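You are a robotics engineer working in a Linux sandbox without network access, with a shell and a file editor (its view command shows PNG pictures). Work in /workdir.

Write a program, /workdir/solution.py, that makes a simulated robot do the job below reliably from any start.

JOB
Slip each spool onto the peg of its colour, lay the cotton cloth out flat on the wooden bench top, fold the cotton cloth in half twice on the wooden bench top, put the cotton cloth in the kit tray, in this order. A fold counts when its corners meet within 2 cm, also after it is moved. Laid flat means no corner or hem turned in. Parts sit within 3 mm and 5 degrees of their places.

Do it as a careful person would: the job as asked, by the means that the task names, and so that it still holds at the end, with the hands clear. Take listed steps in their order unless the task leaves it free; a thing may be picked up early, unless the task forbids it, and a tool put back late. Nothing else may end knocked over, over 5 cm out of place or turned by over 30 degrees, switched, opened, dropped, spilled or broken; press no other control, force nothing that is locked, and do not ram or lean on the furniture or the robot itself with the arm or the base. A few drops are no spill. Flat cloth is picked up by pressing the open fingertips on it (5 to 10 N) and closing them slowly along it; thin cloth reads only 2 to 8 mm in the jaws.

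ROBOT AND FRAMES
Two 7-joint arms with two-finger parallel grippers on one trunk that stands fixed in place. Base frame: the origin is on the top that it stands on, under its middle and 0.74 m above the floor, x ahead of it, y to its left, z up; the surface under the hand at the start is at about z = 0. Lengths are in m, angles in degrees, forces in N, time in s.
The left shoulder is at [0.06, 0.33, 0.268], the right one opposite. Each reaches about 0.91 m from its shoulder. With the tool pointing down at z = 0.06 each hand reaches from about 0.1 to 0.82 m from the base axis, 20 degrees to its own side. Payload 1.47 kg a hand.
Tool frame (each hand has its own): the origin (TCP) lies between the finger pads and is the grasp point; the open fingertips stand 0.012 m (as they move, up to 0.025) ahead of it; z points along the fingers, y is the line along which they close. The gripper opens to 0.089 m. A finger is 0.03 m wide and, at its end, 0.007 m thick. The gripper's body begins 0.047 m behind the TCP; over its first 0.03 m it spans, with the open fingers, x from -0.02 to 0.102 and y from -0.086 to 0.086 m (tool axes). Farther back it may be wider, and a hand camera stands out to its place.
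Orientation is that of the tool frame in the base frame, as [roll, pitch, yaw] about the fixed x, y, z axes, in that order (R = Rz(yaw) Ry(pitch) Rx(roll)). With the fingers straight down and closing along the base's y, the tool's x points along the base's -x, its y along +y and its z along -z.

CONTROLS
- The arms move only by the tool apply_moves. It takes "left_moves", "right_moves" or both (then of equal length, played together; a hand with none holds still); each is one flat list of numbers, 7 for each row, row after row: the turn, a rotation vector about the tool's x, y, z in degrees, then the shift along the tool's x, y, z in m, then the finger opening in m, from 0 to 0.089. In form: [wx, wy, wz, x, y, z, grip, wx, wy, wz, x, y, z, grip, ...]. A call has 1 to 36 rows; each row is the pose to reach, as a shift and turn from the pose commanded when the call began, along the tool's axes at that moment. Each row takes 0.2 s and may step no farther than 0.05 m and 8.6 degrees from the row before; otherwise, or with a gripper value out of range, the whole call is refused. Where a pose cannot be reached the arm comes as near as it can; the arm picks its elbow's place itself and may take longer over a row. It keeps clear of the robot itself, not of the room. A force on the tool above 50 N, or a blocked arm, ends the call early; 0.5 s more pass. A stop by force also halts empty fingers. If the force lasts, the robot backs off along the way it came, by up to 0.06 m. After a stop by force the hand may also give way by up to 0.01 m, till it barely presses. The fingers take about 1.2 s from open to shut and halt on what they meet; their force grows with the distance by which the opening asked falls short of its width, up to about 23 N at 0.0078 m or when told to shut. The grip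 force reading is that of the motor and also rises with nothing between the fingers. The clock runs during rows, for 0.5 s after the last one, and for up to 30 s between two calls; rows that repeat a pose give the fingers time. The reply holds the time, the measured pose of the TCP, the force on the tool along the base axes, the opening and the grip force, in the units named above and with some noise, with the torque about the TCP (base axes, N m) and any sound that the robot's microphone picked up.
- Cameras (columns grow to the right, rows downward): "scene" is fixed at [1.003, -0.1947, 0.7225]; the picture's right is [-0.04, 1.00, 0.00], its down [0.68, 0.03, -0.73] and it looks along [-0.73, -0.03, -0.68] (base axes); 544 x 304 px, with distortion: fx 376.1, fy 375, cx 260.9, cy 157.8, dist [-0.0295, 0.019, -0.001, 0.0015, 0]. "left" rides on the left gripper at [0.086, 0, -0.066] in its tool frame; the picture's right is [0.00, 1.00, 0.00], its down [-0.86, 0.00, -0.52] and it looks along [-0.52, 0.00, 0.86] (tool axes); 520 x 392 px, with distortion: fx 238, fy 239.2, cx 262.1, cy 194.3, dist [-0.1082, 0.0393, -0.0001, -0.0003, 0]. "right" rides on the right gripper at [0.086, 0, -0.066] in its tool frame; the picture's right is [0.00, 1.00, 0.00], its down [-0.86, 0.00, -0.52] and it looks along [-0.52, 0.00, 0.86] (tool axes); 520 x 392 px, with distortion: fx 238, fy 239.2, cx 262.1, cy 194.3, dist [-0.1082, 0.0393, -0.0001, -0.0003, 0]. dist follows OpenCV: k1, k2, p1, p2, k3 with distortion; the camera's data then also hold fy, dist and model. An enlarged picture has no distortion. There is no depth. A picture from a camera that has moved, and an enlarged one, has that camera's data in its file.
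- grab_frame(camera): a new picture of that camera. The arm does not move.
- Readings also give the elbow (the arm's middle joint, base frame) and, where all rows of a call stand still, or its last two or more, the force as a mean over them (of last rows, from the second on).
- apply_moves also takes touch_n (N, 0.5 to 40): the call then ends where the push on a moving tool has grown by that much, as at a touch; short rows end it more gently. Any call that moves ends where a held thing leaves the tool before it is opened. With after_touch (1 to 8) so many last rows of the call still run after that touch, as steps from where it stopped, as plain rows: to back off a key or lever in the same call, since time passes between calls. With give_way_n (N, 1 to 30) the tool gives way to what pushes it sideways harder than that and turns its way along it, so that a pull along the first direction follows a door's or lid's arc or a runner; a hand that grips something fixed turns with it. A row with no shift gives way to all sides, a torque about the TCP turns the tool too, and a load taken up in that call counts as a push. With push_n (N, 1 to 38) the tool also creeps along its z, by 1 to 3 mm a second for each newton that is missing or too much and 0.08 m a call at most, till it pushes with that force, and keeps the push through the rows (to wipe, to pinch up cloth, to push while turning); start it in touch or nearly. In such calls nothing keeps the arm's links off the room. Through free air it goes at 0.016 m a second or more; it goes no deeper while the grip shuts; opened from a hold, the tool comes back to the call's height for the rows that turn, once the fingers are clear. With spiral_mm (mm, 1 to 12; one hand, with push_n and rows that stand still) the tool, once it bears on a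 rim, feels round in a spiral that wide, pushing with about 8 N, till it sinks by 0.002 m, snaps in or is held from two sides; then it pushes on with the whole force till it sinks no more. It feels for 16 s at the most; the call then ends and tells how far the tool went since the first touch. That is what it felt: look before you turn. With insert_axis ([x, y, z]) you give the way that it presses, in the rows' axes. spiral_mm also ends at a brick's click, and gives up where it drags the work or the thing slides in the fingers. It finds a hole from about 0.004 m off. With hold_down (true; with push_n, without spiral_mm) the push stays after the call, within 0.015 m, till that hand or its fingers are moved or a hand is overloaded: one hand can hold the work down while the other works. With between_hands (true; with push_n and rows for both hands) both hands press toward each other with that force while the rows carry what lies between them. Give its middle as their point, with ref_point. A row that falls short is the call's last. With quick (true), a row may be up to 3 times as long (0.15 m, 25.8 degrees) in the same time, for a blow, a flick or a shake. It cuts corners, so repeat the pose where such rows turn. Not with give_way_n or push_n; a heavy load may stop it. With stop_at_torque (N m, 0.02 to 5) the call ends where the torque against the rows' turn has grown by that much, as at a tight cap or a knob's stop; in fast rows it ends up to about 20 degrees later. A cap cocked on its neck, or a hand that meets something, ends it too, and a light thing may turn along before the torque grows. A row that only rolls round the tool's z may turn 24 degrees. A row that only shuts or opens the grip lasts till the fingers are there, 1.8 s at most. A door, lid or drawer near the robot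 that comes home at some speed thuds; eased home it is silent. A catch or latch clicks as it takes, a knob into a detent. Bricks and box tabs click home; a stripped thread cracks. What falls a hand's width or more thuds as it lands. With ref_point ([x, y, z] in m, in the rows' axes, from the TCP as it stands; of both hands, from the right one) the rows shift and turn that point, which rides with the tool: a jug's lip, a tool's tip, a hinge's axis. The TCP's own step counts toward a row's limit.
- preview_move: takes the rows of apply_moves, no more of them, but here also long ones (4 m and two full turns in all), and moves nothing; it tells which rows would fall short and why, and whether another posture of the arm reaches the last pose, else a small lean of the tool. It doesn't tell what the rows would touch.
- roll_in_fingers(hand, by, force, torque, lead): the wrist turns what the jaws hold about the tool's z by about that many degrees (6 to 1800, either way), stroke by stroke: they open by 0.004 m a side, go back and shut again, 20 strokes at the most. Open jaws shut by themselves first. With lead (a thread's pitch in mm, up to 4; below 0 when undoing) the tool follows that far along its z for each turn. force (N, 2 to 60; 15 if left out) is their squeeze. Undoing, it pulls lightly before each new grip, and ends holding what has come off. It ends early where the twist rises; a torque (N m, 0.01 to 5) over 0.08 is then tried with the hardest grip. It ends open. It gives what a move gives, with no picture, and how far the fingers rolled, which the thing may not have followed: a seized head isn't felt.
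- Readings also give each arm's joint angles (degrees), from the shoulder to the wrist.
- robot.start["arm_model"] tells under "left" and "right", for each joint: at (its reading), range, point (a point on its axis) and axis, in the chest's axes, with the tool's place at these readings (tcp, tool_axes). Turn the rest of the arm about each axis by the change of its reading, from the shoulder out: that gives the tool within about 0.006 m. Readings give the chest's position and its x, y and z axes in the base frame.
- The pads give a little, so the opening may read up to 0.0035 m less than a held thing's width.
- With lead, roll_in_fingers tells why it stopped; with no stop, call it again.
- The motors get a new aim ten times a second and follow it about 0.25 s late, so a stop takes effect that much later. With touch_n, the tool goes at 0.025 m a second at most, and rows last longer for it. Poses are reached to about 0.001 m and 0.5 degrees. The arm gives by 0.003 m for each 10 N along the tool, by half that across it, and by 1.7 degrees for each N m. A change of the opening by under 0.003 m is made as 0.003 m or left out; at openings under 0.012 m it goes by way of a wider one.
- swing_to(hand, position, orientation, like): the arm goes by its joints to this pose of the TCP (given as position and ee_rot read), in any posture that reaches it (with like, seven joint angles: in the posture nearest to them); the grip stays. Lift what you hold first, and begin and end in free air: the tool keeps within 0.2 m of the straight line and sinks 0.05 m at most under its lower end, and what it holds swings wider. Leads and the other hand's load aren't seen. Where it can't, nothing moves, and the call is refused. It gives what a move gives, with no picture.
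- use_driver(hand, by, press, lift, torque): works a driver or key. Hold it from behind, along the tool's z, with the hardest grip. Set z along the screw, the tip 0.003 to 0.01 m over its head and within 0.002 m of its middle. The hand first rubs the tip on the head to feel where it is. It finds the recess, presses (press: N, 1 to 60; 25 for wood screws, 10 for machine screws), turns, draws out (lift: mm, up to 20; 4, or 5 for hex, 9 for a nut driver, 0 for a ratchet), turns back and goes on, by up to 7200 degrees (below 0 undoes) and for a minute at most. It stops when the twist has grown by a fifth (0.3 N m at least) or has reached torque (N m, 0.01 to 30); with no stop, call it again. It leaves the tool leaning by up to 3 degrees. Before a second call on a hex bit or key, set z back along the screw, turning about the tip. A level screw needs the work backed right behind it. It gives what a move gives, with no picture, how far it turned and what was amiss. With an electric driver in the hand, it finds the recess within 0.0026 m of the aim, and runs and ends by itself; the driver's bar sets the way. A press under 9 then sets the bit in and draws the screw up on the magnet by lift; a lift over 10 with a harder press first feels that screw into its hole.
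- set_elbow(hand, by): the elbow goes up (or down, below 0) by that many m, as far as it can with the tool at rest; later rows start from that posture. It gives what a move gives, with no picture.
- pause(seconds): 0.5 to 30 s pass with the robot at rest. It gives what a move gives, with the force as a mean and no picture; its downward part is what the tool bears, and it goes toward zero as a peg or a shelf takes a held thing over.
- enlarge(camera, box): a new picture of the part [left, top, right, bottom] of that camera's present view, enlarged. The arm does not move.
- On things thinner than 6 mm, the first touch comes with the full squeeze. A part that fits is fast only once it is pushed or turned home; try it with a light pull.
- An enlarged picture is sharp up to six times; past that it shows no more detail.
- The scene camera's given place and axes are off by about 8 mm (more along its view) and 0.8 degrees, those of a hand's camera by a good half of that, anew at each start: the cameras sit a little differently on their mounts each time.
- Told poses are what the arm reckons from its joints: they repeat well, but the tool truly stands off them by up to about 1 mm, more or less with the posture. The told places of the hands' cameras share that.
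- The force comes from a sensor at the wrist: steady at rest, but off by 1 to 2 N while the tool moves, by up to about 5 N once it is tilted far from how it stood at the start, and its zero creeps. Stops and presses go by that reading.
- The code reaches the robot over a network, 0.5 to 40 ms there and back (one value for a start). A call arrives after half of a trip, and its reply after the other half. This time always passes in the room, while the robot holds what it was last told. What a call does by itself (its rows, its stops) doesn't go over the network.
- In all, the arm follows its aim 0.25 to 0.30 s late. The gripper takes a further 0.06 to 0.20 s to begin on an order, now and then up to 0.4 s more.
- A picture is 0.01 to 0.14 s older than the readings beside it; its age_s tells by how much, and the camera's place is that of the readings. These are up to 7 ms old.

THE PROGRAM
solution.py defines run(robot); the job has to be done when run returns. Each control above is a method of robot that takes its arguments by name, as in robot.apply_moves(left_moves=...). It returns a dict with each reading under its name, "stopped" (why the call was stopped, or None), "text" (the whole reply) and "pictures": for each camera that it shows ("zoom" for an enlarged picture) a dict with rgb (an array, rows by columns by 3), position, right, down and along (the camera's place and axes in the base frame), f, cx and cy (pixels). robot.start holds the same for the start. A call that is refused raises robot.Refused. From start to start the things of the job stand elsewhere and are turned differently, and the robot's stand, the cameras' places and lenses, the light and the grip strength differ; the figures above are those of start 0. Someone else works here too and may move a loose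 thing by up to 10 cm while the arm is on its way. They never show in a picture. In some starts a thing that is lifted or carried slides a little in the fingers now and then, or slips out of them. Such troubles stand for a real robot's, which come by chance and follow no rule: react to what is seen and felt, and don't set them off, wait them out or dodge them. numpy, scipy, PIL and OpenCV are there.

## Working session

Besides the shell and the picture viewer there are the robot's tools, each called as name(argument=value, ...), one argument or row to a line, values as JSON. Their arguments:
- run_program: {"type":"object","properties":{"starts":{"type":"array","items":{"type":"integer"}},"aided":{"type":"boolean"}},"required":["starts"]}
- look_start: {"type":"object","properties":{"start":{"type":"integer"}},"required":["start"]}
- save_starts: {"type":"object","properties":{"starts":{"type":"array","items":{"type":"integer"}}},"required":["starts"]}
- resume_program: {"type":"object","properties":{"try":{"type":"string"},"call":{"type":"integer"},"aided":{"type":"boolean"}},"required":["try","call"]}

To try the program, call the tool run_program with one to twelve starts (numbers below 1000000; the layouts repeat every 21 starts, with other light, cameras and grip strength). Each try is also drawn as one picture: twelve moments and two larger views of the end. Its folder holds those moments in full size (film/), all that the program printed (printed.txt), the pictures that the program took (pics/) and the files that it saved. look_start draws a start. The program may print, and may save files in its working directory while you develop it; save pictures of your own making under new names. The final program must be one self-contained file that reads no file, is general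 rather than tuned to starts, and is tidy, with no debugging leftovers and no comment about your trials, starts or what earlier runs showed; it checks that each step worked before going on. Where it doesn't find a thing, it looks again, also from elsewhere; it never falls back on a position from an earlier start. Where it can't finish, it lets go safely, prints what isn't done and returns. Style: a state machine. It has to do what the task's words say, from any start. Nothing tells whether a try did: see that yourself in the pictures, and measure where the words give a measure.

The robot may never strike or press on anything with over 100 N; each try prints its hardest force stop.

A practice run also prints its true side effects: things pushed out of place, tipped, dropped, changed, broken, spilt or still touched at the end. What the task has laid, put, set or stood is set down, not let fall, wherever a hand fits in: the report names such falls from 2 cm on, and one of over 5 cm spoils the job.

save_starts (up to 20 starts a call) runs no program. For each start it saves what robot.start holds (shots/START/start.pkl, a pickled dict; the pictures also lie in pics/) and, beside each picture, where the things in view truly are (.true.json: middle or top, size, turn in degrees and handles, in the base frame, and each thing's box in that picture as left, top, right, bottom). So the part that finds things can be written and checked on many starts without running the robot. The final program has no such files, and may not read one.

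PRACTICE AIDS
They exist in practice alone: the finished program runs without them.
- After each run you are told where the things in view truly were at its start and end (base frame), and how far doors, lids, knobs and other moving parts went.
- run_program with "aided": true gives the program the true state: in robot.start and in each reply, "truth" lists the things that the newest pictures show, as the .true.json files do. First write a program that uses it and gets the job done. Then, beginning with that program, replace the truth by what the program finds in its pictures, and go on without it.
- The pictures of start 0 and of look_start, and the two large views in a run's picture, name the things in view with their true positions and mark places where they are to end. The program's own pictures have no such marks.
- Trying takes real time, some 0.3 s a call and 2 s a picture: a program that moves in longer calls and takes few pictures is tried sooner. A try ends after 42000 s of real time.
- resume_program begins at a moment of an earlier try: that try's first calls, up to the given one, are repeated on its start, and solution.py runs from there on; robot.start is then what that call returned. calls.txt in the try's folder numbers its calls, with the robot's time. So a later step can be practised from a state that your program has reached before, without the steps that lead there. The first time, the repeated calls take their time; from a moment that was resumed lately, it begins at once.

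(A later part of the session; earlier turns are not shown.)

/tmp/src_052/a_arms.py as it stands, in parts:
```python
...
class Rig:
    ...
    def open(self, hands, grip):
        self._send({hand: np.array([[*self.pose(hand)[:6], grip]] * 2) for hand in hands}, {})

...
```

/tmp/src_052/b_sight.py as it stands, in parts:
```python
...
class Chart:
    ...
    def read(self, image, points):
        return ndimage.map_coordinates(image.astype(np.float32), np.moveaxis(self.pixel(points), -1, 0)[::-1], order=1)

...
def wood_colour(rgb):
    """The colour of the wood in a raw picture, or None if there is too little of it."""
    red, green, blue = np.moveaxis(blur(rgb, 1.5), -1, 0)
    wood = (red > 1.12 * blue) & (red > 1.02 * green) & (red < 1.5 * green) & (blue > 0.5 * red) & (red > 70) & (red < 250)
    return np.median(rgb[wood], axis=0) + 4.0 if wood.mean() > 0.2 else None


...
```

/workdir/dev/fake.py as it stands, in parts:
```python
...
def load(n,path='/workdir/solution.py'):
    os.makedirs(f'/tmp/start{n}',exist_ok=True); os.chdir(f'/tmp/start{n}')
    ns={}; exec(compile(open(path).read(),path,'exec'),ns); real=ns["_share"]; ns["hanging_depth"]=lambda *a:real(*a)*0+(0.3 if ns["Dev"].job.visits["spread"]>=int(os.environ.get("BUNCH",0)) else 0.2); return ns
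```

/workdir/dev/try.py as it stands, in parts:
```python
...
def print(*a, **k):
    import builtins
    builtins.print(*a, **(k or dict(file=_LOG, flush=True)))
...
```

```bash
cd /workdir; grep -v "^  \[" runs/052_start174/log.txt | cut -c1-260
```

```text
STATE survey t 0 real 0
SURVEY front 573 right -519 tray [372, 345] cloth [210, -333] {'left': ([-6, -1, 4], [-0.2, 0.14, 0.32]), 'right': ([2, -3, -4], [-0.56, -0.16, -0.6])}
STATE mount_spools t 20.1 real 28
SLIP_ON (True_, [353.2, 498.4], 0, (0.0406))
SLIP_ON (True_, [456.9, 438.6], 12, (0.0401))
SLIP_ON (True_, [509.6, 407.1], 0, (0.0398))
SLIP_ON (True_, [405.5, 466.4], 0, (0.0395))
SPOOLS [([354, 496, 27], 0), ([406, 466, 27], 0), ([457, 436, 27], 0), ([510, 407, 27], 0)] filled [] pegs [[509, 409], [457, 439], [405, 469], [353, 499]]
STATE mount_spools t 93.7 real 120
SPOOLS [([354, 496, 27], 0), ([406, 466, 27], 0), ([457, 436, 27], 0), ([510, 407, 27], 0)] filled ['purple', 'green', 'yellow', 'red'] pegs [[510, 405], [458, 435], [406, 465], [354, 495]]
STATE feel_edge t 98.0 real 124
FRONT 0.5692
STATE inspect t 106.7 real 132
SEEN inspect0 area 0.234 cut 0 None -> spread
TRUE inspect0 call 75 [[204, -465, 1], [276, -387, 1], [287, -361, 3], [178, -259, 1]] open 0.24 top 0.082 spread [106, 208]
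STATE spread t 109.5 real 135
CHOICES stale 0 [(1.5, [300, -343], [183, -261]), (1.4, [196, -431], [309, -322]), (1.3, [193, -432], [309, -322]), (1.2, [300, -343], [243, -255])]
PINCH ({'left': ([309, -322], 382, [0.0, 0.0]), 'right': ([190, -426], 149, [-21.0, 12.0])}, [(0.0035, 28.4), (0.0049, 27.4)])
HANG 0.092 span 316
TRUE hang call 85 [[297, -244, 369], [323, -148, 205], [301, 19, 350], [283, -165, 150]] open 0.14 top 0.379 spread [192, 272]
LAY_BY (True, 0, [([309, -322], '#1:1.4'), ([196, -431], '#1:1.4')], [419, -105])
STATE inspect t 144.5 real 331
SEEN inspect0 area 0.291 cut 0 None -> spread
TRUE inspect0 call 94 [[528, -252, 42], [472, -132, 1], [533, 41, 5], [421, -160, 1]] open 0.31 top 0.046 spread [139, 295]
STATE spread t 154.3 real 340
CHOICES stale 1 [(1.6, [469, -206], [462, -9]), (1.6, [517, -200], [434, -57]), (1.6, [459, -203], [504, -45]), (1.1, [426, -73], [519, -260])]
PINCH ({'left': ([462, -9], 92, [-0.0, 0.0]), 'right': ([469, -206], 92, [-0.0, 0.0])}, [(0.0029, 4.4), (0.002, 28.2)])
HANG 0.153 span 222
TRUE hang call 104 [[277, -265, 223], [310, -183, 114], [369, -7, 315], [298, -125, 208]] open 0.12 top 0.371 spread [140, 289]
LAY_BY (True, 0, [([462, -9], 'fresh0:1.6'), ([469, -206], 'fresh0:1.6')], [419, -75])
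STATE inspect t 182.9 real 496
SEEN inspect0 area 0.257 cut 0 ('corners', [[520, -282], [498, 66], [424, 54], [397, -241]], 'sides', [129, 348, 74, 297], 'gaps', [17, 1, 32, 24]) -> spread
TRUE inspect0 call 113 [[415, -238, 6], [399, -123, 1], [546, 52, 9], [417, -76, 3]] open 0.28 top 0.044 spread [116, 318]
STATE spread t 191.2 real 504
CHOICES stale 0 [(1.3, [410, -134], [552, -165]), (1.1, [414, -101], [493, -215]), (0.9, [410, -134], [494, -240]), (0.8, [507, 46], [414, -145])]
PINCH ({'left': ([507, 46], 141, [-0.0, 0.0]), 'right': ([414, -145], 246, [-0.0, -0.0])}, [(0.0035, 6.5), (0.0029, 9.8)])
HANG 0.06 span 263
TRUE hang call 123 [[328, -313, 137], [300, -231, 322], [303, 38, 320], [273, -191, 302]] open 0.14 top 0.379 spread [204, 397]
LAY_BY (True, 180, [([507, 46], '#3:0.8'), ([414, -145], '#3:0.8')], [419, -75])
STATE inspect t 222.9 real 647
SEEN inspect0 area 0.257 cut 0 None -> spread
TRUE inspect0 call 132 [[412, -297, 2], [491, -190, 3], [488, 65, 1], [467, -159, 2]] open 0.28 top 0.042 spread [133, 370]
STATE spread t 234.3 real 657
CHOICES stale 1 [(1.6, [482, -231], [505, -21]), (1.6, [480, -232], [453, -51]), (1.6, [423, -158], [505, -20]), (1.5, [495, 33], [422, -260])]
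PINCH ({'left': ([505, -21], -103, [-0.0, -0.0]), 'right': ([482, -231], -103, [-0.0, -0.0])}, [(0.0029, 13.4), (0.0029, 11.8)])
HANG 0.072 span 218
TRUE hang call 142 [[310, -293, 155], [289, -200, 345], [256, 33, 270], [284, -186, 322]] open 0.14 top 0.386 spread [200, 350]
LAY_BY (True, 0, [([505, -21], 'fresh0:1.6'), ([482, -231], 'fresh0:1.6')], [419, -75])
STATE inspect t 265.8 real 829
SEEN inspect0 area 0.231 cut 0 None -> spread
TRUE inspect0 call 151 [[415, -263, 1], [484, -139, 15], [440, 70, 8], [457, -107, 14]] open 0.25 top 0.044 spread [143, 334]
STATE spread t 276.3 real 840
CHOICES stale 0 [(1.1, [475, 82], [435, -231]), (0.9, [474, -192], [468, 66]), (0.5, [474, -192], [478, 70]), (0.5, [479, 69], [435, -231])]
PINCH ({'left': ([475, 82], 147, [-0.0, 0.0]), 'right': ([435, -231], 109, [-0.0, 0.0])}, [(0.002, 28.2), (0.0032, 3.2)])
HANG 0.039 span 348
TRUE hang call 161 [[289, -265, 345], [311, -122, 299], [299, 129, 348], [278, -63, 250]] open 0.18 top 0.397 spread [152, 394]
LAY_BY (True, 180, [([475, 82], '#0:1.1'), ([435, -231], '#0:1.1')], [419, -75])
STATE inspect t 306.6 real 987
SEEN inspect0 area 0.223 cut 0 None -> spread
TRUE inspect0 call 170 [[512, -272, 1], [490, -127, 2], [494, 122, 1], [441, -67, 2]] open 0.24 top 0.052 spread [147, 394]
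STATE spread t 315.0 real 996
CHOICES stale 1 [(1.6, [482, -189], [477, 30]), (1.6, [521, -183], [435, -33]), (1.6, [470, -142], [496, 22]), (0.9, [450, -76], [508, -181])]
PINCH ({'left': ([477, 30], 91, [-0.0, 0.0]), 'right': ([482, -189], 91, [-0.0, 0.0])}, [(0.0029, 5.8), (0.0029, 11.0)])
HANG 0.042 span 247
TRUE hang call 180 [[348, -316, 336], [299, -181, 325], [273, 30, 229], [283, -92, 287]] open 0.17 top 0.375 spread [135, 370]
LAY_BY (True, 0, [([477, 30], 'fresh0:1.6'), ([482, -189], 'fresh0:1.6')], [419, -75])
STATE inspect t 345.3 real 1123
SEEN inspect0 area 0.244 cut 0 None -> spread
TRUE inspect0 call 189 [[495, -292, 1], [503, -133, 2], [403, 101, 1], [461, -52, 1]] open 0.27 top 0.039 spread [159, 404]
STATE spread t 352.9 real 1130
CHOICES stale 0 [(1.3, [463, -58], [517, -175]), (0.7, [482, 89], [466, -69]), (0.7, [435, 99], [466, -69]), (0.6, [435, 99], [503, -256])]
PINCH ({'left': ([482, 89], 173, [-0.0, 0.0]), 'right': ([466, -69], 62, [0.0, 0.0])}, [(0.0029, 27.8), (0.0032, 27.6)])
HANG 0.027 span 128
TRUE hang call 199 [[235, -299, 174], [308, -259, 321], [263, -161, 322], [275, -208, 322]] open 0.14 top 0.375 spread [61, 204]
LAY_BY (True, 180, [([482, 89], '#1:0.7'), ([466, -69], '#1:0.7')], [419, -75])
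STATE inspect t 382.9 real 1263
SEEN inspect0 area 0.176 cut 0 None -> spread
TRUE inspect0 call 204 [[379, -198, 2], [538, -179, 23], [457, -66, 1], [493, -115, 1]] open 0.19 top 0.047 spread [81, 162]
STATE spread t 385.8 real 1266
CHOICES stale 1 [(1.6, [468, -201], [482, 2]), (1.6, [512, -195], [477, -22]), (1.6, [468, -201], [534, -103]), (1.1, [508, -124], [541, -178])]
PINCH ({'left': ([482, 2], -101, [-0.0, -0.0]), 'right': ([468, -201], -101, [-0.0, -0.0])}, [(0.0081, 23.4), (0.002, 7.9)])
HANG 0.138 span 301
TRUE hang call 218 [[251, -215, 284], [321, -102, 132], [304, -27, 349], [313, -27, 192]] open 0.13 top 0.381 spread [157, 230]
LAY_BY (True, 0, [([482, 2], 'fresh0:1.6'), ([468, -201], 'fresh0:1.6')], [419, -75])
STATE inspect t 429.6 real 1441
SEEN inspect0 area 0.282 cut 0 None -> spread
TRUE inspect0 call 227 [[450, -187, 12], [421, -94, 4], [523, -12, 5], [409, -11, 1]] open 0.3 top 0.04 spread [98, 190]
STATE spread t 439.2 real 1449
CHOICES stale 0 [(0.8, [507, 43], [410, -126]), (0.8, [438, 2], [483, -213]), (0.7, [472, -215], [501, 52]), (0.7, [408, -115], [483, -213])]
PINCH ({'left': ([507, 43], 168, [-0.0, 0.0]), 'right': ([410, -126], 240, [-0.0, -0.0])}, [(0.0023, 27.9), (0.0023, 8.0)])
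HANG 0.077 span 272
TRUE hang call 237 [[348, -275, 185], [293, -226, 300], [334, 46, 332], [285, -147, 296]] open 0.18 top 0.374 spread [137, 353]
LAY_BY (True, 180, [([507, 43], '#0:0.8'), ([410, -126], '#0:0.8')], [419, -75])
STATE inspect t 470.9 real 1568
SEEN inspect0 area 0.268 cut 0 None -> spread
TRUE inspect0 call 246 [[466, -263, 13], [475, -186, 4], [526, 105, 5], [449, -118, 1]] open 0.29 top 0.039 spread [78, 373]
STATE spread t 480.7 real 1575
CHOICES stale 1 [(1.6, [444, -223], [487, -3]), (1.6, [527, -162], [492, 11]), (1.6, [449, -190], [529, -28]), (0.8, [513, 61], [450, -230])]
PINCH ({'left': ([487, -3], 84, [0.0, 0.0]), 'right': ([444, -223], 84, [0.0, 0.0])}, [(0.0023, 28.4), (0.0017, 10.7)])
HANG 0.143 span 241
TRUE hang call 256 [[354, -206, 77], [279, -200, 338], [319, 45, 287], [286, -126, 319]] open 0.14 top 0.381 spread [177, 329]
LAY_BY (True, 0, [([487, -3], 'fresh0:1.6'), ([444, -223], 'fresh0:1.6')], [419, -75])
STATE inspect t 510.4 real 1682
SEEN inspect0 area 0.264 cut 0 None -> spread
TRUE inspect0 call 265 [[407, -214, 1], [481, -155, 2], [506, 98, 1], [473, -72, 13]] open 0.28 top 0.041 spread [95, 327]
STATE spread t 518.8 real 1689
CHOICES stale 0 [(1.5, [488, -167], [490, 69]), (1.4, [376, -147], [503, -150]), (1.4, [498, 76], [379, -158]), (1.1, [496, 68], [379, -158])]
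PINCH ({'left': ([490, 69], 179, [-0.0, 0.0]), 'right': ([488, -167], 454, [-0.0, 0.0])}, [(0.0032, 7.9), (0.0032, 3.8)])
HANG 0.234 span 233
TRUE hang call 275 [[320, -284, 121], [278, -194, 401], [282, 13, 320], [353, -39, 77]] open 0.1 top 0.401 spread [251, 367]
LAY_BY (True, 0, [([490, 69], '#0:1.5'), ([488, -167], '#0:1.5')], [419, -75])
STATE inspect t 549.1 real 1800
SEEN inspect0 area 0.358 cut 0 ('corners', [[511, -176], [515, 74], [309, 16], [360, -238]], 'sides', [163, 249, 213, 259], 'gaps', [3, 3, 21, 13]) -> spread
TRUE inspect0 call 284 [[414, -187, 1], [462, -139, 4], [469, 55, 2], [397, 16, 1]] open 0.37 top 0.042 spread [82, 248]
STATE spread t 556.2 real 1806
CHOICES stale 0 [(1.8, [396, 19], [386, -209]), (1.3, [366, -198], [493, -134]), (1.2, [366, -198], [485, 32]), (1.2, [355, -13], [386, -209])]
PINCH ({'left': ([396, 19], 221, [-0.0, -0.0]), 'right': ([386, -209], 286, [0.0, -0.0])}, [(0.0029, 28.2), (0.0023, 5.1)])
HANG 0.207 span 260
TRUE hang call 294 [[282, -227, 274], [316, -233, 136], [262, 18, 106], [299, 6, 348]] open 0.13 top 0.385 spread [245, 320]
LAY_BY (True, 180, [([396, 19], '#0:1.8'), ([386, -209], '#0:1.8')], [419, -75])
STATE inspect t 588.5 real 1916
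SEEN inspect0 area 0.339 cut 0 ('corners', [[542, -212], [511, 94], [375, 51], [374, -210]], 'sides', [168, 308, 143, 261], 'gaps', [5, 23, 2, 15]) -> spread
TRUE inspect0 call 303 [[466, -194, 2], [415, -171, 3], [349, 56, 5], [494, 37, 18]] open 0.35 top 0.05 spread [147, 276]
STATE spread t 598.1 real 1923
CHOICES stale 1 [(1.8, [410, -176], [525, -183]), (1.6, [505, -182], [475, 46]), (1.6, [507, -183], [400, -28]), (1.6, [400, -165], [496, 22])]
PINCH ({'left': ([475, 46], 98, [-0.0, 0.0]), 'right': ([505, -182], 98, [-0.0, 0.0])}, [(0.0035, 27.9), (0.0023, 6.0)])
HANG 0.189 span 248
TRUE hang call 313 [[268, -242, 278], [313, -232, 136], [290, 95, 168], [299, 4, 340]] open 0.12 top 0.386 spread [195, 355]
LAY_BY (True, 0, [([475, 46], 'fresh1:1.6'), ([505, -182], 'fresh1:1.6')], [419, -75])
STATE inspect t 627.8 real 2061
SEEN inspect0 area 0.351 cut 0 ('corners', [[528, -226], [528, 83], [393, 94], [369, -204]], 'sides', [160, 309, 135, 299], 'gaps', [8, 18, 5, 17]) -> spread
TRUE inspect0 call 322 [[419, -202, 2], [415, -169, 3], [376, 108, 4], [504, 38, 12]] open 0.37 top 0.053 spread [146, 313]
STATE spread t 634.4 real 2067
CHOICES stale 0 [(1.6, [410, -173], [510, -194]), (1.1, [492, -208], [487, 49]), (1.0, [404, -84], [510, -194]), (1.0, [412, 81], [418, -181])]
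PINCH ({'left': ([487, 49], 79, [0.0, 0.0]), 'right': ([492, -208], 262, [-0.0, -0.0])}, [(0.0041, 27.8), (0.0128, 27.3)])
HANG 0.119 span 273
TRUE hang call 332 [[278, -227, 282], [315, -167, 168], [264, 104, 260], [301, 31, 359]] open 0.13 top 0.396 spread [134, 332]
LAY_BY (True, 0, [([487, 49], '#1:1.1'), ([492, -208], '#1:1.1')], [419, -75])
STATE inspect t 662.4 real 2180
SEEN inspect0 area 0.305 cut 0 ('corners', [[523, -218], [529, 98], [424, 105], [372, -166]], 'sides', [160, 316, 105, 276], 'gaps', [4, 10, 5, 25]) -> spread
TRUE inspect0 call 341 [[475, -190, 14], [427, -140, 3], [420, 123, 11], [512, 51, 11]] open 0.32 top 0.058 spread [117, 318]
STATE spread t 671.5 real 2187
CHOICES stale 1 [(1.6, [490, -169], [482, 61]), (1.6, [501, -151], [425, 9]), (1.6, [440, -167], [509, 11]), (1.2, [459, 68], [430, -155])]
PINCH ({'left': ([482, 61], 92, [-0.0, 0.0]), 'right': ([490, -169], 92, [-0.0, 0.0])}, [(0.0032, 10.7), (0.0035, 28.0)])
HANG 0.078 span 244
TRUE hang call 351 [[295, -260, 368], [308, -203, 203], [293, 80, 304], [327, -20, 335]] open 0.17 top 0.378 spread [175, 346]
LAY_BY (True, 0, [([482, 61], 'fresh0:1.6'), ([490, -169], 'fresh0:1.6')], [419, -75])
STATE inspect t 696.9 real 2308
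SEEN inspect0 area 0.32 cut 0 ('corners', [[529, -258], [549, 56], [437, 106], [383, -169]], 'sides', [171, 314, 123, 281], 'gaps', [7, 16, 1, 21]) -> spread
TRUE inspect0 call 360 [[496, -225, 17], [444, -157, 6], [419, 112, 5], [538, 16, 6]] open 0.34 top 0.04 spread [153, 346]
STATE spread t 705.2 real 2315
CHOICES stale 0 [(1.4, [450, 85], [464, -182]), (1.3, [510, -240], [496, 51]), (0.9, [505, 44], [423, -131]), (0.9, [515, -217], [527, 24])]
PINCH ({'left': ([450, 85], 86, [0.0, 0.0]), 'right': ([464, -182], 114, [-0.0, 0.0])}, [(0.0032, 4.5), (0.0023, 28.1)])
HANG 0.104 span 304
TRUE hang call 369 [[275, -279, 327], [258, -221, 302], [299, 84, 349], [336, -93, 149]] open 0.17 top 0.371 spread [214, 364]
LAY_BY (True, 180, [([450, 85], '#0:1.4'), ([464, -182], '#0:1.4')], [419, -75])
STATE inspect t 734.0 real 2436
SEEN inspect0 area 0.258 cut 0 None -> spread
TRUE inspect0 call 378 [[489, -261, 17], [441, -191, 7], [514, 91, 9], [448, -70, 1]] open 0.28 top 0.036 spread [121, 353]
STATE spread t 742.1 real 2444
CHOICES stale 1 [(1.6, [521, -218], [511, 17]), (1.6, [528, -196], [428, -50]), (1.6, [469, -196], [509, 1]), (0.7, [512, 53], [480, -198])]
PINCH ({'left': ([511, 17], 92, [-0.0, 0.0]), 'right': ([521, -218], 92, [-0.0, 0.0])}, [(0.0023, 3.5), (0.0093, 21.6)])
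HANG 0.117 span 268
TRUE hang call 388 [[263, -256, 343], [258, -206, 292], [252, 68, 334], [326, -172, 160]] open 0.15 top 0.385 spread [152, 324]
LAY_BY (True, 0, [([511, 17], 'fresh0:1.6'), ([521, -218], 'fresh0:1.6')], [419, -75])
STATE inspect t 773.1 real 2591
SEEN inspect0 area 0.285 cut 0 None -> spread
TRUE inspect0 call 397 [[470, -234, 23], [435, -174, 7], [496, 126, 13], [434, -126, 1]] open 0.3 top 0.05 spread [71, 361]
STATE spread t 779.8 real 2598
CHOICES stale 0 [(1.7, [503, 97], [422, -118]), (1.6, [492, 61], [422, -118]), (1.5, [420, -107], [506, -161]), (0.8, [504, -172], [481, 102])]
PINCH ({'left': ([503, 97], 211, [-0.0, -0.0]), 'right': ([422, -118], 239, [-0.0, -0.0])}, [(0.0023, 4.2), (0.002, 6.1)])
HANG 0.27 span 268
TRUE hang call 407 [[285, -304, 56], [310, -9, 46], [301, 38, 354], [274, -280, 325]] open 0.08 top 0.368 spread [296, 454]
LAY_BY (True, 180, [([503, 97], '#0:1.7'), ([422, -118], '#0:1.7')], [419, -75])
STATE inspect t 810.6 real 2708
SEEN inspect0 area 0.505 cut 0 ('corners', [[523, -227], [503, 64], [290, 31], [296, -248]], 'sides', [229, 291, 216, 279], 'gaps', [15, 1, 16, 15]) -> spread
TRUE inspect0 call 416 [[318, -256, 1], [306, 31, 1], [486, 65, 7], [505, -237, 1]] open 0.52 top 0.045 spread [188, 362]
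STATE spread t 820.0 real 2717
CHOICES stale 0 [(1.3, [494, 35], [334, 4]), (1.3, [344, 8], [339, -228]), (1.2, [504, -218], [476, 48]), (1.0, [330, -222], [513, -211])]
PINCH ({'left': ([334, 4], 155, [-0.0, 0.0]), 'right': ([486, 34], 190, [-12.0, -2.0])}, [(0.0125, 27.8), (0.0041, 7.4)])
HANG 0.269 span 237
TRUE hang call 426 [[295, 0, 49], [301, -2, 358], [297, -276, 343], [251, -278, 71]] open 0.09 top 0.374 spread [276, 403]
LAY_BY (True, 0, [([334, 4], '#0:1.3'), ([494, 35], '#0:1.3')], [419, -105])
STATE inspect t 853.0 real 2856
SEEN inspect0 area 0.527 cut 0 ('corners', [[532, -243], [520, 49], [302, 63], [314, -258]], 'sides', [218, 292, 218, 321], 'gaps', [6, 6, 8, 13]) -> spread
TRUE inspect0 call 435 [[307, 63, 1], [515, 44, 15], [530, -211, 16], [331, -227, 19]] open 0.55 top 0.029 spread [209, 354]
STATE spread t 859.8 real 2862
CHOICES stale 1 [(1.8, [337, 45], [349, -226]), (1.8, [495, 21], [320, 29]), (1.8, [497, 17], [320, 29]), (1.6, [409, -213], [395, 17])]
PINCH ({'left': ([337, 45], 90, [0.0, 0.0]), 'right': ([349, -226], 258, [-0.0, -0.0])}, [(0.002, 27.3), (0.0035, 5.0)])
HANG 0.267 span 278
TRUE hang call 445 [[283, 50, 347], [282, 25, 57], [327, -198, 77], [295, -257, 368]] open 0.1 top 0.378 spread [291, 420]
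LAY_BY (True, 180, [([337, 45], '#0:1.8'), ([349, -226], '#0:1.8')], [419, -75])
STATE inspect t 890.3 real 2958
SEEN inspect0 area 0.464 cut 0 ('corners', [[524, -243], [527, 76], [305, 61], [340, -210]], 'sides', [186, 319, 222, 274], 'gaps', [1, 8, 18, 21]) -> spread
TRUE inspect0 call 454 [[479, 70, 7], [321, 46, 19], [369, -168, 1], [522, -215, 27]] open 0.48 top 0.04 spread [162, 330]
STATE spread t 899.4 real 2964
CHOICES stale 2 [(2.2, [398, -192], [349, 27]), (2.2, [501, -163], [337, -20]), (2.2, [361, -165], [467, 36]), (1.8, [509, 46], [341, 24])]
PINCH ({'left': ([349, 27], 102, [-0.0, 0.0]), 'right': ([398, -192], 102, [-0.0, 0.0])}, [(0.0023, 28.0), (0.0032, 5.3)])
HANG 0.246 span 243
TRUE hang call 464 [[314, -52, 64], [299, 27, 349], [270, -204, 331], [307, -301, 136]] open 0.1 top 0.366 spread [234, 391]
LAY_BY (True, 0, [([349, 27], 'fresh0:2.2'), ([398, -192], 'fresh0:2.2')], [419, -75])
STATE inspect t 928.6 real 3080
SEEN inspect0 area 0.424 cut 0 ('corners', [[562, -252], [534, 71], [334, -9], [427, -287]], 'sides', [139, 324, 215, 293], 'gaps', [21, 13, 1, 15]) -> spread
TRUE inspect0 call 473 [[362, 2, 2], [469, 52, 3], [488, -155, 20], [415, -249, 18]] open 0.43 top 0.042 spread [119, 306]
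STATE spread t 935.4 real 3086
CHOICES stale 0 [(2.1, [508, 29], [355, -31]), (1.8, [510, 41], [355, -31]), (1.6, [365, -10], [450, -243]), (1.5, [365, -10], [429, -206])]
LAY_BY (False, 180, [([508, 29], '#0:2.1'), ([355, -31], '#0:2.1')], 'arms(12, 12)-1')
LAY_BY (False, 0, [([355, -31], '#0:2.1'), ([508, 29], '#0:2.1')], 'arms(12, 10)3')
PINCH ({'left': ([510, 41], 257, [-0.0, -0.0]), 'right': ([355, -31], 201, [-0.0, -0.0])}, [(0.0029, 5.2), (0.002, 3.3)])
HANG 0.263 span 208
TRUE hang call 483 [[250, -253, 356], [278, -34, 343], [393, -61, 117], [298, -227, 67]] open 0.12 top 0.372 spread [221, 338]
LAY_BY (True, 180, [([510, 41], '#1:1.8'), ([355, -31], '#1:1.8')], [419, -75])
STATE inspect t 969.7 real 3201
SEEN inspect0 area 0.3 cut 0 None -> spread
TRUE inspect0 call 492 [[453, -171, 10], [465, 23, 3], [464, -15, 1], [328, -165, 4]] open 0.31 top 0.041 spread [125, 233]
STATE spread t 979.3 real 3208
CHOICES stale 1 [(1.6, [520, -20], [352, -158]), (1.6, [428, -21], [405, -156]), (1.6, [518, -24], [336, -64]), (1.5, [510, -25], [344, -76])]
PINCH ({'left': ([520, -20], -137, [-0.0, -0.0]), 'right': ([352, -158], -137, [-0.0, -0.0])}, [(0.0043, 28.1), (0.002, 5.3)])
HANG 0.107 span 289
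TRUE hang call 506 [[304, -121, 280], [244, 41, 340], [308, -31, 140], [293, -284, 348]] open 0.14 top 0.371 spread [177, 329]
LAY_BY (True, 180, [([520, -20], 'fresh0:1.6'), ([352, -158], 'fresh0:1.6')], [419, -75])
STATE inspect t 1022.1 real 3406
SEEN inspect0 area 0.335 cut 0 None -> spread
TRUE inspect0 call 515 [[489, -89, 15], [447, 50, 15], [425, 8, 1], [504, -249, 5]] open 0.34 top 0.041 spread [117, 305]
STATE spread t 1031.7 real 3414
CHOICES stale 0 [(1.7, [411, 9], [500, -215]), (1.0, [502, 59], [404, 0]), (0.7, [492, -223], [494, 67]), (0.5, [481, 61], [404, 0])]
PINCH ({'left': ([411, 9], 99, [-0.0, 0.0]), 'right': ([500, -215], 183, [-0.0, -0.0])}, [(0.0023, 27.7), (0.0023, 11.3)])
HANG 0.222 span 253
TRUE hang call 525 [[311, -241, 101], [274, 65, 138], [303, 32, 310], [276, -234, 345]] open 0.11 top 0.374 spread [247, 364]
LAY_BY (True, 180, [([411, 9], '#0:1.7'), ([500, -215], '#0:1.7')], [419, -75])
STATE inspect t 1062.0 real 3545
SEEN inspect0 area 0.401 cut 0 ('corners', [[530, -256], [533, 102], [399, 70], [349, -220]], 'sides', [185, 357, 137, 294], 'gaps', [8, 21, 11, 1]) -> spread
TRUE inspect0 call 534 [[357, -215, 12], [371, 27, 19], [500, 55, 1], [476, -202, 1]] open 0.42 top 0.035 spread [133, 306]
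STATE spread t 1068.8 real 3551
CHOICES stale 1 [(1.6, [417, -198], [437, 31]), (1.6, [508, -182], [402, 27]), (1.6, [388, -183], [511, -19]), (1.5, [410, 31], [374, -213])]
PINCH ({'left': ([437, 31], 85, [0.0, 0.0]), 'right': ([417, -198], 85, [0.0, 0.0])}, [(0.0023, 11.3), (0.0023, 6.9)])
HANG 0.204 span 248
TRUE hang call 548 [[280, -254, 271], [258, -10, 340], [317, 63, 133], [306, -249, 143]] open 0.1 top 0.38 spread [227, 348]
LAY_BY (True, 0, [([437, 31], 'fresh0:1.6'), ([417, -198], 'fresh0:1.6')], [419, -75])
STATE inspect t 1105.6 real 3738
SEEN inspect0 area 0.383 cut 0 ('corners', [[502, -231], [522, 112], [373, 89], [347, -215]], 'sides', [156, 343, 151, 305], 'gaps', [3, 19, 9, 28]) -> spread
TRUE inspect0 call 557 [[440, -213, 4], [454, 15, 16], [434, 82, 1], [402, -191, 1]] open 0.4 top 0.042 spread [72, 295]
STATE spread t 1112.3 real 3745
CHOICES stale 0 [(1.9, [414, 68], [409, -196]), (1.3, [477, -209], [479, 78]), (1.2, [489, 72], [406, 60]), (0.7, [398, -192], [485, -201])]
PINCH ({'left': ([414, 68], 89, [0.0, 0.0]), 'right': ([409, -196], 115, [-0.0, 0.0])}, [(0.0104, 26.1), (0.002, 28.4)])
HANG 0.216 span 278
TRUE hang call 567 [[330, -274, 132], [309, 63, 133], [306, 55, 350], [292, -216, 347]] open 0.16 top 0.375 spread [226, 395]
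LAY_BY (True, 180, [([414, 68], '#0:1.9'), ([409, -196], '#0:1.9')], [419, -75])
STATE inspect t 1141.8 real 3863
SEEN inspect0 area 0.417 cut 0 ('corners', [[537, -253], [521, 109], [387, 71], [352, -241]], 'sides', [185, 363, 139, 313], 'gaps', [10, 17, 9, 4]) -> spread
TRUE inspect0 call 576 [[383, -240, 4], [371, 36, 18], [510, 79, 6], [502, -188, 15]] open 0.43 top 0.035 spread [146, 343]
STATE spread t 1148.8 real 3870
CHOICES stale 1 [(2.0, [412, 34], [384, -228]), (1.9, [498, -226], [477, 80]), (1.9, [369, -210], [507, -219]), (1.8, [404, 44], [384, -228])]
PINCH ({'left': ([412, 34], 84, [0.0, 0.0]), 'right': ([384, -228], 264, [-0.0, -0.0])}, [(0.0032, 12.4), (0.0023, 8.1)])
HANG 0.237 span 280
TRUE hang call 586 [[293, -238, 305], [285, 28, 348], [314, 107, 108], [304, -217, 100]] open 0.1 top 0.372 spread [254, 398]
LAY_BY (True, 180, [([412, 34], '#0:2.0'), ([384, -228], '#0:2.0')], [419, -75])
STATE inspect t 1178.9 real 3989
SEEN inspect0 area 0.512 cut 0 ('corners', [[529, -227], [536, 129], [347, 131], [341, -210]], 'sides', [189, 356, 189, 341], 'gaps', [1, 11, 19, 16]) -> spread
TRUE inspect0 call 595 [[504, -203, 10], [465, 76, 5], [401, 123, 1], [380, -184, 1]] open 0.53 top 0.034 spread [126, 342]
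STATE spread t 1186.6 real 3996
CHOICES stale 0 [(2.7, [393, 112], [387, -189]), (1.7, [500, -203], [506, 98]), (1.4, [512, 89], [375, 99]), (1.2, [378, -182], [510, -197])]
PINCH ({'left': ([393, 112], 80, [0.0, 0.0]), 'right': ([387, -189], 280, [0.0, -0.0])}, [(0.002, 27.9), (0.0023, 7.0)])
HANG 0.219 span 305
TRUE hang call 604 [[320, -260, 115], [304, 67, 112], [300, 85, 317], [292, -217, 348]] open 0.13 top 0.369 spread [239, 400]
LAY_BY (True, 180, [([393, 112], '#0:2.7'), ([387, -189], '#0:2.7')], [419, -75])
STATE inspect t 1216.3 real 4079
SEEN inspect0 area 0.465 cut 0 ('corners', [[537, -256], [526, 102], [361, 80], [362, -254]], 'sides', [174, 358, 167, 334], 'gaps', [3, 7, 2, 0]) -> spread
TRUE inspect0 call 613 [[390, -247, 4], [366, 88, 6], [503, 80, 2], [492, -201, 20]] open 0.48 top 0.031 spread [137, 346]
STATE spread t 1225.6 real 4087
CHOICES stale 1 [(2.9, [397, 65], [390, -241]), (2.8, [504, -243], [491, 85]), (2.4, [375, -224], [520, -226]), (1.8, [504, -243], [486, 63])]
PINCH ({'left': ([397, 65], 96, [-0.0, 0.0]), 'right': ([390, -241], 267, [-0.0, -0.0])}, [(0.0023, 11.0), (0.002, 27.8)])
HANG 0.258 span 313
TRUE hang call 622 [[291, -238, 310], [283, 79, 327], [306, 84, 70], [302, -237, 101]] open 0.1 top 0.364 spread [258, 402]
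LAY_BY (True, 180, [([397, 65], '#0:2.9'), ([390, -241], '#0:2.9')], [419, -75])
STATE inspect t 1253.5 real 4181
SEEN inspect0 area 0.411 cut 0 ('corners', [[498, -244], [535, 113], [356, 78], [369, -239]], 'sides', [130, 359, 183, 317], 'gaps', [5, 14, 0, 1]) -> spread
TRUE inspect0 call 631 [[453, -229, 4], [470, 74, 12], [380, 85, 1], [385, -212, 1]] open 0.42 top 0.034 spread [91, 322]
STATE spread t 1262.7 real 4189
CHOICES stale 2 [(2.2, [421, -180], [437, 50]), (2.2, [486, -147], [389, 39]), (2.2, [388, -157], [504, 14]), (2.2, [478, -226], [502, 79])]
PINCH ({'left': ([437, 50], 86, [0.0, 0.0]), 'right': ([421, -180], 86, [0.0, 0.0])}, [(0.002, 27.9), (0.002, 27.9)])
HANG 0.183 span 257
TRUE hang call 641 [[313, -258, 133], [308, 74, 186], [290, 51, 270], [309, -271, 293]] open 0.12 top 0.377 spread [161, 361]
LAY_BY (True, 0, [([437, 50], 'fresh0:2.2'), ([421, -180], 'fresh0:2.2')], [419, -75])
STATE inspect t 1291.6 real 4294
Not done: cloth laid quite flat, cloth folded twice, cloth in the tray
```

```bash
cd /workdir; cat src/b_sight.py; ls runs/052_start175 runs/052_start175/pics | head -80
```

```text
# ---------------------------------------------------------------- pictures

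class View:
    """A picture with the place of its camera. Its colours are scaled so that the bench's wood is (1, 1, 1).

    `fix` is the mounting error of the camera: a shift and a rotation vector in the frame of the tool.
    """

    def __init__(self, picture, tool, wood, fix=np.zeros(6)):
        self.picture, self.tool, self.wood = picture, tool, wood
        self.rgb = ((picture['rgb'] + 4.0) / wood).astype(np.float32)
        turn = tool @ Rotation.from_rotvec(fix[3:]).as_matrix() @ tool.T
        self.position = np.array(picture['position']) + tool @ fix[:3]
        self.axes = turn @ np.array([picture['right'], picture['down'], picture['along']], float).T
        self.matrix = np.array([[picture['f'], 0, picture['cx']], [0, picture.get('fy', picture['f']), picture['cy']], [0, 0, 1.0]])
        self.lens = np.array(picture.get('dist', np.zeros(5)), float)

    def placed(self, position, axes):
        other = copy.copy(self)
        other.position, other.axes = position, axes
        return other

    def refixed(self, fix):
        plain = np.array([self.picture[k] for k in ('right', 'down', 'along')], float).T
        return self.placed(self.picture['position'] + self.tool @ fix[:3],
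                           self.tool @ Rotation.from_rotvec(fix[3:]).as_matrix() @ self.tool.T @ plain)

    def project(self, points):
        seen = (np.asarray(points, float) - self.position) @ self.axes
        flat = seen[..., :2] / np.maximum(seen[..., 2:], 1e-3)
        x, y = np.moveaxis(np.clip(flat, -2, 2), -1, 0)
        k1, k2, p1, p2, k3 = self.lens
        r2 = x * x + y * y
        gain = 1 + r2 * (k1 + r2 * (k2 + r2 * k3))
        bent = np.stack([x * gain + 2 * p1 * x * y + p2 * (r2 + 2 * x * x), y * gain + p1 * (r2 + 2 * y * y) + 2 * p2 * x * y], -1)
        return bent * self.matrix.diagonal()[:2] + self.matrix[:2, 2]

    def ground(self, pixels):
        flat = cv2.undistortPoints(np.asarray(pixels, float).reshape(-1, 1, 2), self.matrix, self.lens)[:, 0]
        rays = np.c_[flat, np.ones(len(flat))] @ self.axes.T
        return self.position[:2] - rays[:, :2] * self.position[2] / np.minimum(rays[:, 2:], -1e-3)

    def middle(self):
        return self.ground([self.matrix[0, 2], 0.7 * self.matrix[1, 2]])[0]

    def sample(self, places, z):
        """The colours at these places (rows by columns by 2) and heights, and which of them are in the picture."""
        pixels = self.project(np.dstack([places, np.broadcast_to(z, places.shape[:2])])).astype(np.float32)
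        inside = np.all((pixels > 2) & (pixels < np.array(self.rgb.shape[1::-1]) - 3), axis=-1)
        rgb = cv2.remap(self.rgb, pixels[..., 0], pixels[..., 1], cv2.INTER_CUBIC)
        return np.where(inside[..., None], np.maximum(rgb, 0.02), np.float32(1)), inside


class Chart:
    """A raster over the bench: columns run along `heading`, rows along the direction 90 degrees to its left."""

    def __init__(self, centre, half, step, heading=0.0):
        self.centre, self.step = np.array(centre[:2], float), step
        self.axes = np.array([towards(heading), towards(heading + 90)])
        self.middle = np.round(np.broadcast_to(half, 2) / step)
        columns, rows = np.meshgrid(*(np.arange(2 * m + 1) for m in self.middle))
        self.points = self.place(np.stack([columns, rows], -1))

    def place(self, pixels):
        return self.centre + (np.asarray(pixels) - self.middle) * self.step @ self.axes

    def pixel(self, points):
        return (np.asarray(points) - self.centre) @ self.axes.T / self.step + self.middle

    def read(self, image, points):
        return ndimage.map_coordinates(image.astype(np.float32), np.moveaxis(self.pixel(points), -1, 0)[::-1], order=1)

    def ring_mean(self, image, inner, outer):
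        span = np.arange(-int(outer / self.step), int(outer / self.step) + 1) * self.step
        radius = np.hypot(span, span[:, None])
        ring = (radius >= inner) & (radius <= outer)
        return cv2.filter2D(image.astype(np.float32), -1, ring / ring.sum())

    def peaks(self, score, least, apart):
        best = (score > least) & (score == ndimage.maximum_filter(score, 2 * int(apart / self.step) + 1))
        found = []
        for point in self.points[best][np.argsort(-score[best])]:
            if all(dist(point, other) > apart for other in found):
                found.append(point)
        return found


def blur(image, sigma):
    return cv2.GaussianBlur(image.astype(np.float32), (0, 0), sigma)


def disc(radius):
    return cv2.getStructuringElement(cv2.MORPH_ELLIPSE, (2 * int(radius) + 1,) * 2)


def opened(mask, radius):
    return cv2.morphologyEx(mask.astype(np.uint8), cv2.MORPH_OPEN, disc(radius)) > 0


def closed(mask, radius):
    return cv2.morphologyEx(mask.astype(np.uint8), cv2.MORPH_CLOSE, disc(radius)) > 0


def tint(rgb):
    return np.log(rgb[..., ::2] / rgb[..., 1:2])


def off_tint(rgb, wanted):
    return np.linalg.norm(tint(rgb) - wanted, axis=-1)


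def is_wood(rgb):
    return (off_tint(rgb, (0, 0)) < 0.17) & (rgb[..., 1] > 0.4)


def wood_colour(rgb):
    """The colour of the wood in a raw picture, or None if there is too little of it."""
    red, green, blue = np.moveaxis(blur(rgb, 1.5), -1, 0)
    wood = (red > 1.12 * blue) & (red > 1.02 * green) & (red < 1.5 * green) & (blue > 0.5 * red) & (red > 70) & (red < 250)
    return np.median(rgb[wood], axis=0) + 4.0 if wood.mean() > 0.2 else None


def wood_grain(chart, view):
    """The fine pattern of the wood as seen on the bench's plane, and where there is wood."""
    rgb, inside = view.sample(chart.points, 0.0)
    wood = cv2.erode((inside & is_wood(blur(rgb, 1))).astype(np.uint8), disc(2)).astype(np.float32)
    light = np.log(rgb[..., 1:].mean(-1))
    grain = (blur(light, 0.8) - blur(light * wood, 4) / (blur(wood, 4) + 1e-6)) * wood
    return np.clip(grain, -0.04, 0.04), wood > 0


def match_grain(chart, first, second, reach, size=14):
    """Patches of wood seen in both pictures: their places in each, and how firmly the grain pins them down."""
    (a, in_a), (b, in_b) = first, second
    both = cv2.blur((in_a & in_b).astype(np.float32), (2 * size + 1,) * 2)
    edge, found = size + reach, []
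    for row, column in itertools.product(*(range(edge, length - edge, size) for length in a.shape)):
        if both[row, column] < 0.9:
            continue
        patch = a[row - size:row + size + 1, column - size:column + size + 1]
        score = cv2.matchTemplate(b[row - edge:row + edge + 1, column - edge:column + edge + 1], patch, cv2.TM_CCOEFF_NORMED)
        i, j = np.unravel_index(score.argmax(), score.shape)
        if score[i, j] < 0.55 or not (0 < i < 2 * reach and 0 < j < 2 * reach):
            continue
        s = score[i - 1:i + 2, j - 1:j + 2].astype(float)
        cross = (s[2, 2] + s[0, 0] - s[2, 0] - s[0, 2]) / 4
        peak = -np.array([[s[1, 0] + s[1, 2] - 2 * s[1, 1], cross], [cross, s[0, 1] + s[2, 1] - 2 * s[1, 1]]])
        if np.linalg.eigvalsh(peak)[0] > 0.005:
            shift = np.linalg.solve(peak, [(s[1, 2] - s[1, 0]) / 2, (s[2, 1] - s[0, 1]) / 2]) + [j - reach, i - reach]
            found.append(([*chart.place([column, row]), 0], [*chart.place([column, row] + shift), 0],
                          np.linalg.cholesky(peak / (1.05 - s[1, 1])) / chart.step))
    return found


def calibrate(views, chart, bare):
    """The mounting error that makes the bare wood look the same in all views of a hand camera, or None."""
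    fix = np.zeros(6)
    for reach in (12, 6, 3):
        now = [view.refixed(fix) for view in views]
        grains = [(grain, wood & bare) for grain, wood in (wood_grain(chart, view) for view in now)]
        pairs = []
        for i, j in itertools.combinations(range(len(views)), 2):
            found = match_grain(chart, grains[i], grains[j], reach)
            if found:
                here, there, firm = map(np.array, zip(*found))
                pairs.append((i, j, now[i].project(here), now[j].project(there), firm))
        if not pairs:
            return None

        def misfit(guess):
            seen = [view.refixed(guess) for view in views]
            apart = [np.einsum('ni,nij->nj', seen[i].ground(a) - seen[j].ground(b), firm).ravel() for i, j, a, b, firm in pairs]
            return np.concatenate(apart + [guess / 0.04])

        for scale in (0.2 * reach, 0.05 * reach):
            fix = optimize.least_squares(misfit, fix, loss='cauchy', f_scale=scale, x_scale=0.01, ftol=1e-5).x
    agreeing = np.sum(np.abs(misfit(fix)).reshape(-1, 2).max(1) < 0.4)
    return fix if len(views) >= 3 and agreeing > 60 and np.abs(fix).max() < 0.04 else None


def bench_edges(views, chart):
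    """The front and the right edge of the bench: beyond them, the wood of the floor shifts from view to view."""
    alike, power = 0.0, 0.0
    for (a, in_a), (b, in_b) in itertools.combinations([wood_grain(chart, view) for view in views], 2):
        alike, power = alike + a * b, power + (a * a + b * b) / 2 * (in_a & in_b)
    vote = np.where(power > 0, blur(alike, 2) / (blur(power, 2) + 1e-9) - 0.4, -0.02)
    front, right = vote.shape[1] - 1, 0
    for _ in range(2):
        front = np.cumsum(vote[right:].sum(0)).argmax()
        right = len(vote) - 1 - np.cumsum(vote[::-1, :front].sum(1)).argmax()
    return chart.place([front, right]) + [-0.011, 0.015]


class Eyes:
    """The two hand cameras and the fixed one."""
    WOOD = np.array([205.0, 171.0, 140.0])

    def __init__(self, rig):
        self.rig = rig
        self.fix = {hand: np.zeros(6) for hand in HANDS}
        self.wood, self.mount = {}, {}

    def _view(self, hand, picture):
        wood = wood_colour(picture['rgb'])
        if wood is not None:
            self.wood[hand] = wood
        return View(picture, self.rig.axes(hand), self.wood.get(hand, self.WOOD), self.fix[hand])

    def scene(self):
        picture = self.rig.call('grab_frame', camera='scene')['pictures']['scene']
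        wood = wood_colour(picture['rgb'])
        return View(picture, np.eye(3), self.WOOD if wood is None else wood)

    def wide(self, hand):
        view = self._view(hand, self.rig.call('grab_frame', camera=hand)['pictures'][hand])
        plain = view.refixed(np.zeros(6))
        self.mount[hand] = plain.placed(view.tool.T @ (plain.position - self.rig.position(hand)), view.tool.T @ plain.axes)
        return view

    def close(self, hand, centre, half, heights=(0.0,)):
        """An enlarged picture of what lies within `half` of this place."""
        mount, tool = self.mount[hand], self.rig.axes(hand)
        camera = mount.placed(self.rig.position(hand) + tool @ mount.position, tool @ mount.axes)
        pixels = camera.project([[*(centre[:2] + half * towards(a)), z] for a in range(0, 360, 30) for z in heights])
        frame = np.array(mount.rgb.shape[1::-1])
        size = frame * np.clip((np.ptp(pixels, axis=0) / frame).max(), 0.17, 1.0)
        corner = np.clip((pixels.min(0) + pixels.max(0) - size) / 2, 0, frame - size)
        if size[0] > 0.85 * frame[0]:
            return self.wide(hand)
        box = [int(v) for v in (*corner, *(corner + size))]
        return self._view(hand, self.rig.call('enlarge', camera=hand, box=box)['pictures']['zoom'])
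runs/052_start175:
calls.txt
film
film.png
k004_survey_left.pkl
k005_survey_right.pkl
k007_survey_left.pkl
k008_survey_right.pkl
k011_survey_left.pkl
k012_survey_right.pkl
k015_survey_left.pkl
k016_survey_right.pkl
k019_survey_left.pkl
k020_survey_right.pkl
k022_survey_left.pkl
k023_survey_right.pkl
k026_survey_left.pkl
k027_survey_right.pkl
k029_survey_left.pkl
k030_survey_right.pkl
k033_survey_left.pkl
k034_survey_right.pkl
k036_survey_left.pkl
k037_survey_right.pkl
k039_survey_left.pkl
k040_survey_right.pkl
log.txt
pics
printed.txt
solution.py

runs/052_start175/pics:
000_left.json
000_left.png
000_right.json
000_right.png
000_scene.json
000_scene.png
006_left.json
006_left.png
007_right.json
007_right.png
009_left.json
009_left.png
010_right.json
010_right.png
014_left.json
014_left.png
015_right.json
015_right.png
019_left.json
019_left.png
020_right.json
020_right.png
024_left.json
024_left.png
025_right.json
025_right.png
028_left.json
028_left.png
029_right.json
029_right.png
032_left.json
032_left.png
034_right.json
034_right.png
036_left.json
036_left.png
037_right.json
037_right.png
041_left.json
041_left.png
042_right.json
042_right.png
044_left.json
044_left.png
045_right.json
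045_right.png
048_left.json
048_left.png
```

```bash
cd /workdir; cat > /tmp/v175.py <<'E'
import sys,pickle,glob,numpy as np,cv2
exec(open('/workdir/src/a_arms.py').read()); exec(open('/workdir/src/b_sight.py').read())
ims=[]
for h in ('right','left'):
    row=[]
    for f in sorted(glob.glob(f'runs/052_start175/k*_survey_{h}.pkl'))[:4]:
        x=pickle.load(open(f,'rb')); rgb=x['pic']['rgb']; print(f,x['wood'],wood_colour(rgb))
        row.append(rgb)
    ims.append(np.hstack(row))
cv2.imwrite('dev/v.png',np.vstack(ims)[...,::-1])
E
python3 /tmp/v175.py
```

```text
runs/052_start175/k005_survey_right.pkl [205. 171. 140.] None
runs/052_start175/k008_survey_right.pkl [205. 171. 140.] None
runs/052_start175/k012_survey_right.pkl [205. 171. 140.] None
runs/052_start175/k016_survey_right.pkl [205. 171. 140.] None
runs/052_start175/k004_survey_left.pkl [227. 198. 164.] [227. 198. 164.]
runs/052_start175/k007_survey_left.pkl [204. 178. 148.] [204. 178. 148.]
runs/052_start175/k011_survey_left.pkl [182. 157. 130.] [182. 157. 130.]
runs/052_start175/k015_survey_left.pkl [213. 184. 154.] [213. 184. 154.]
```

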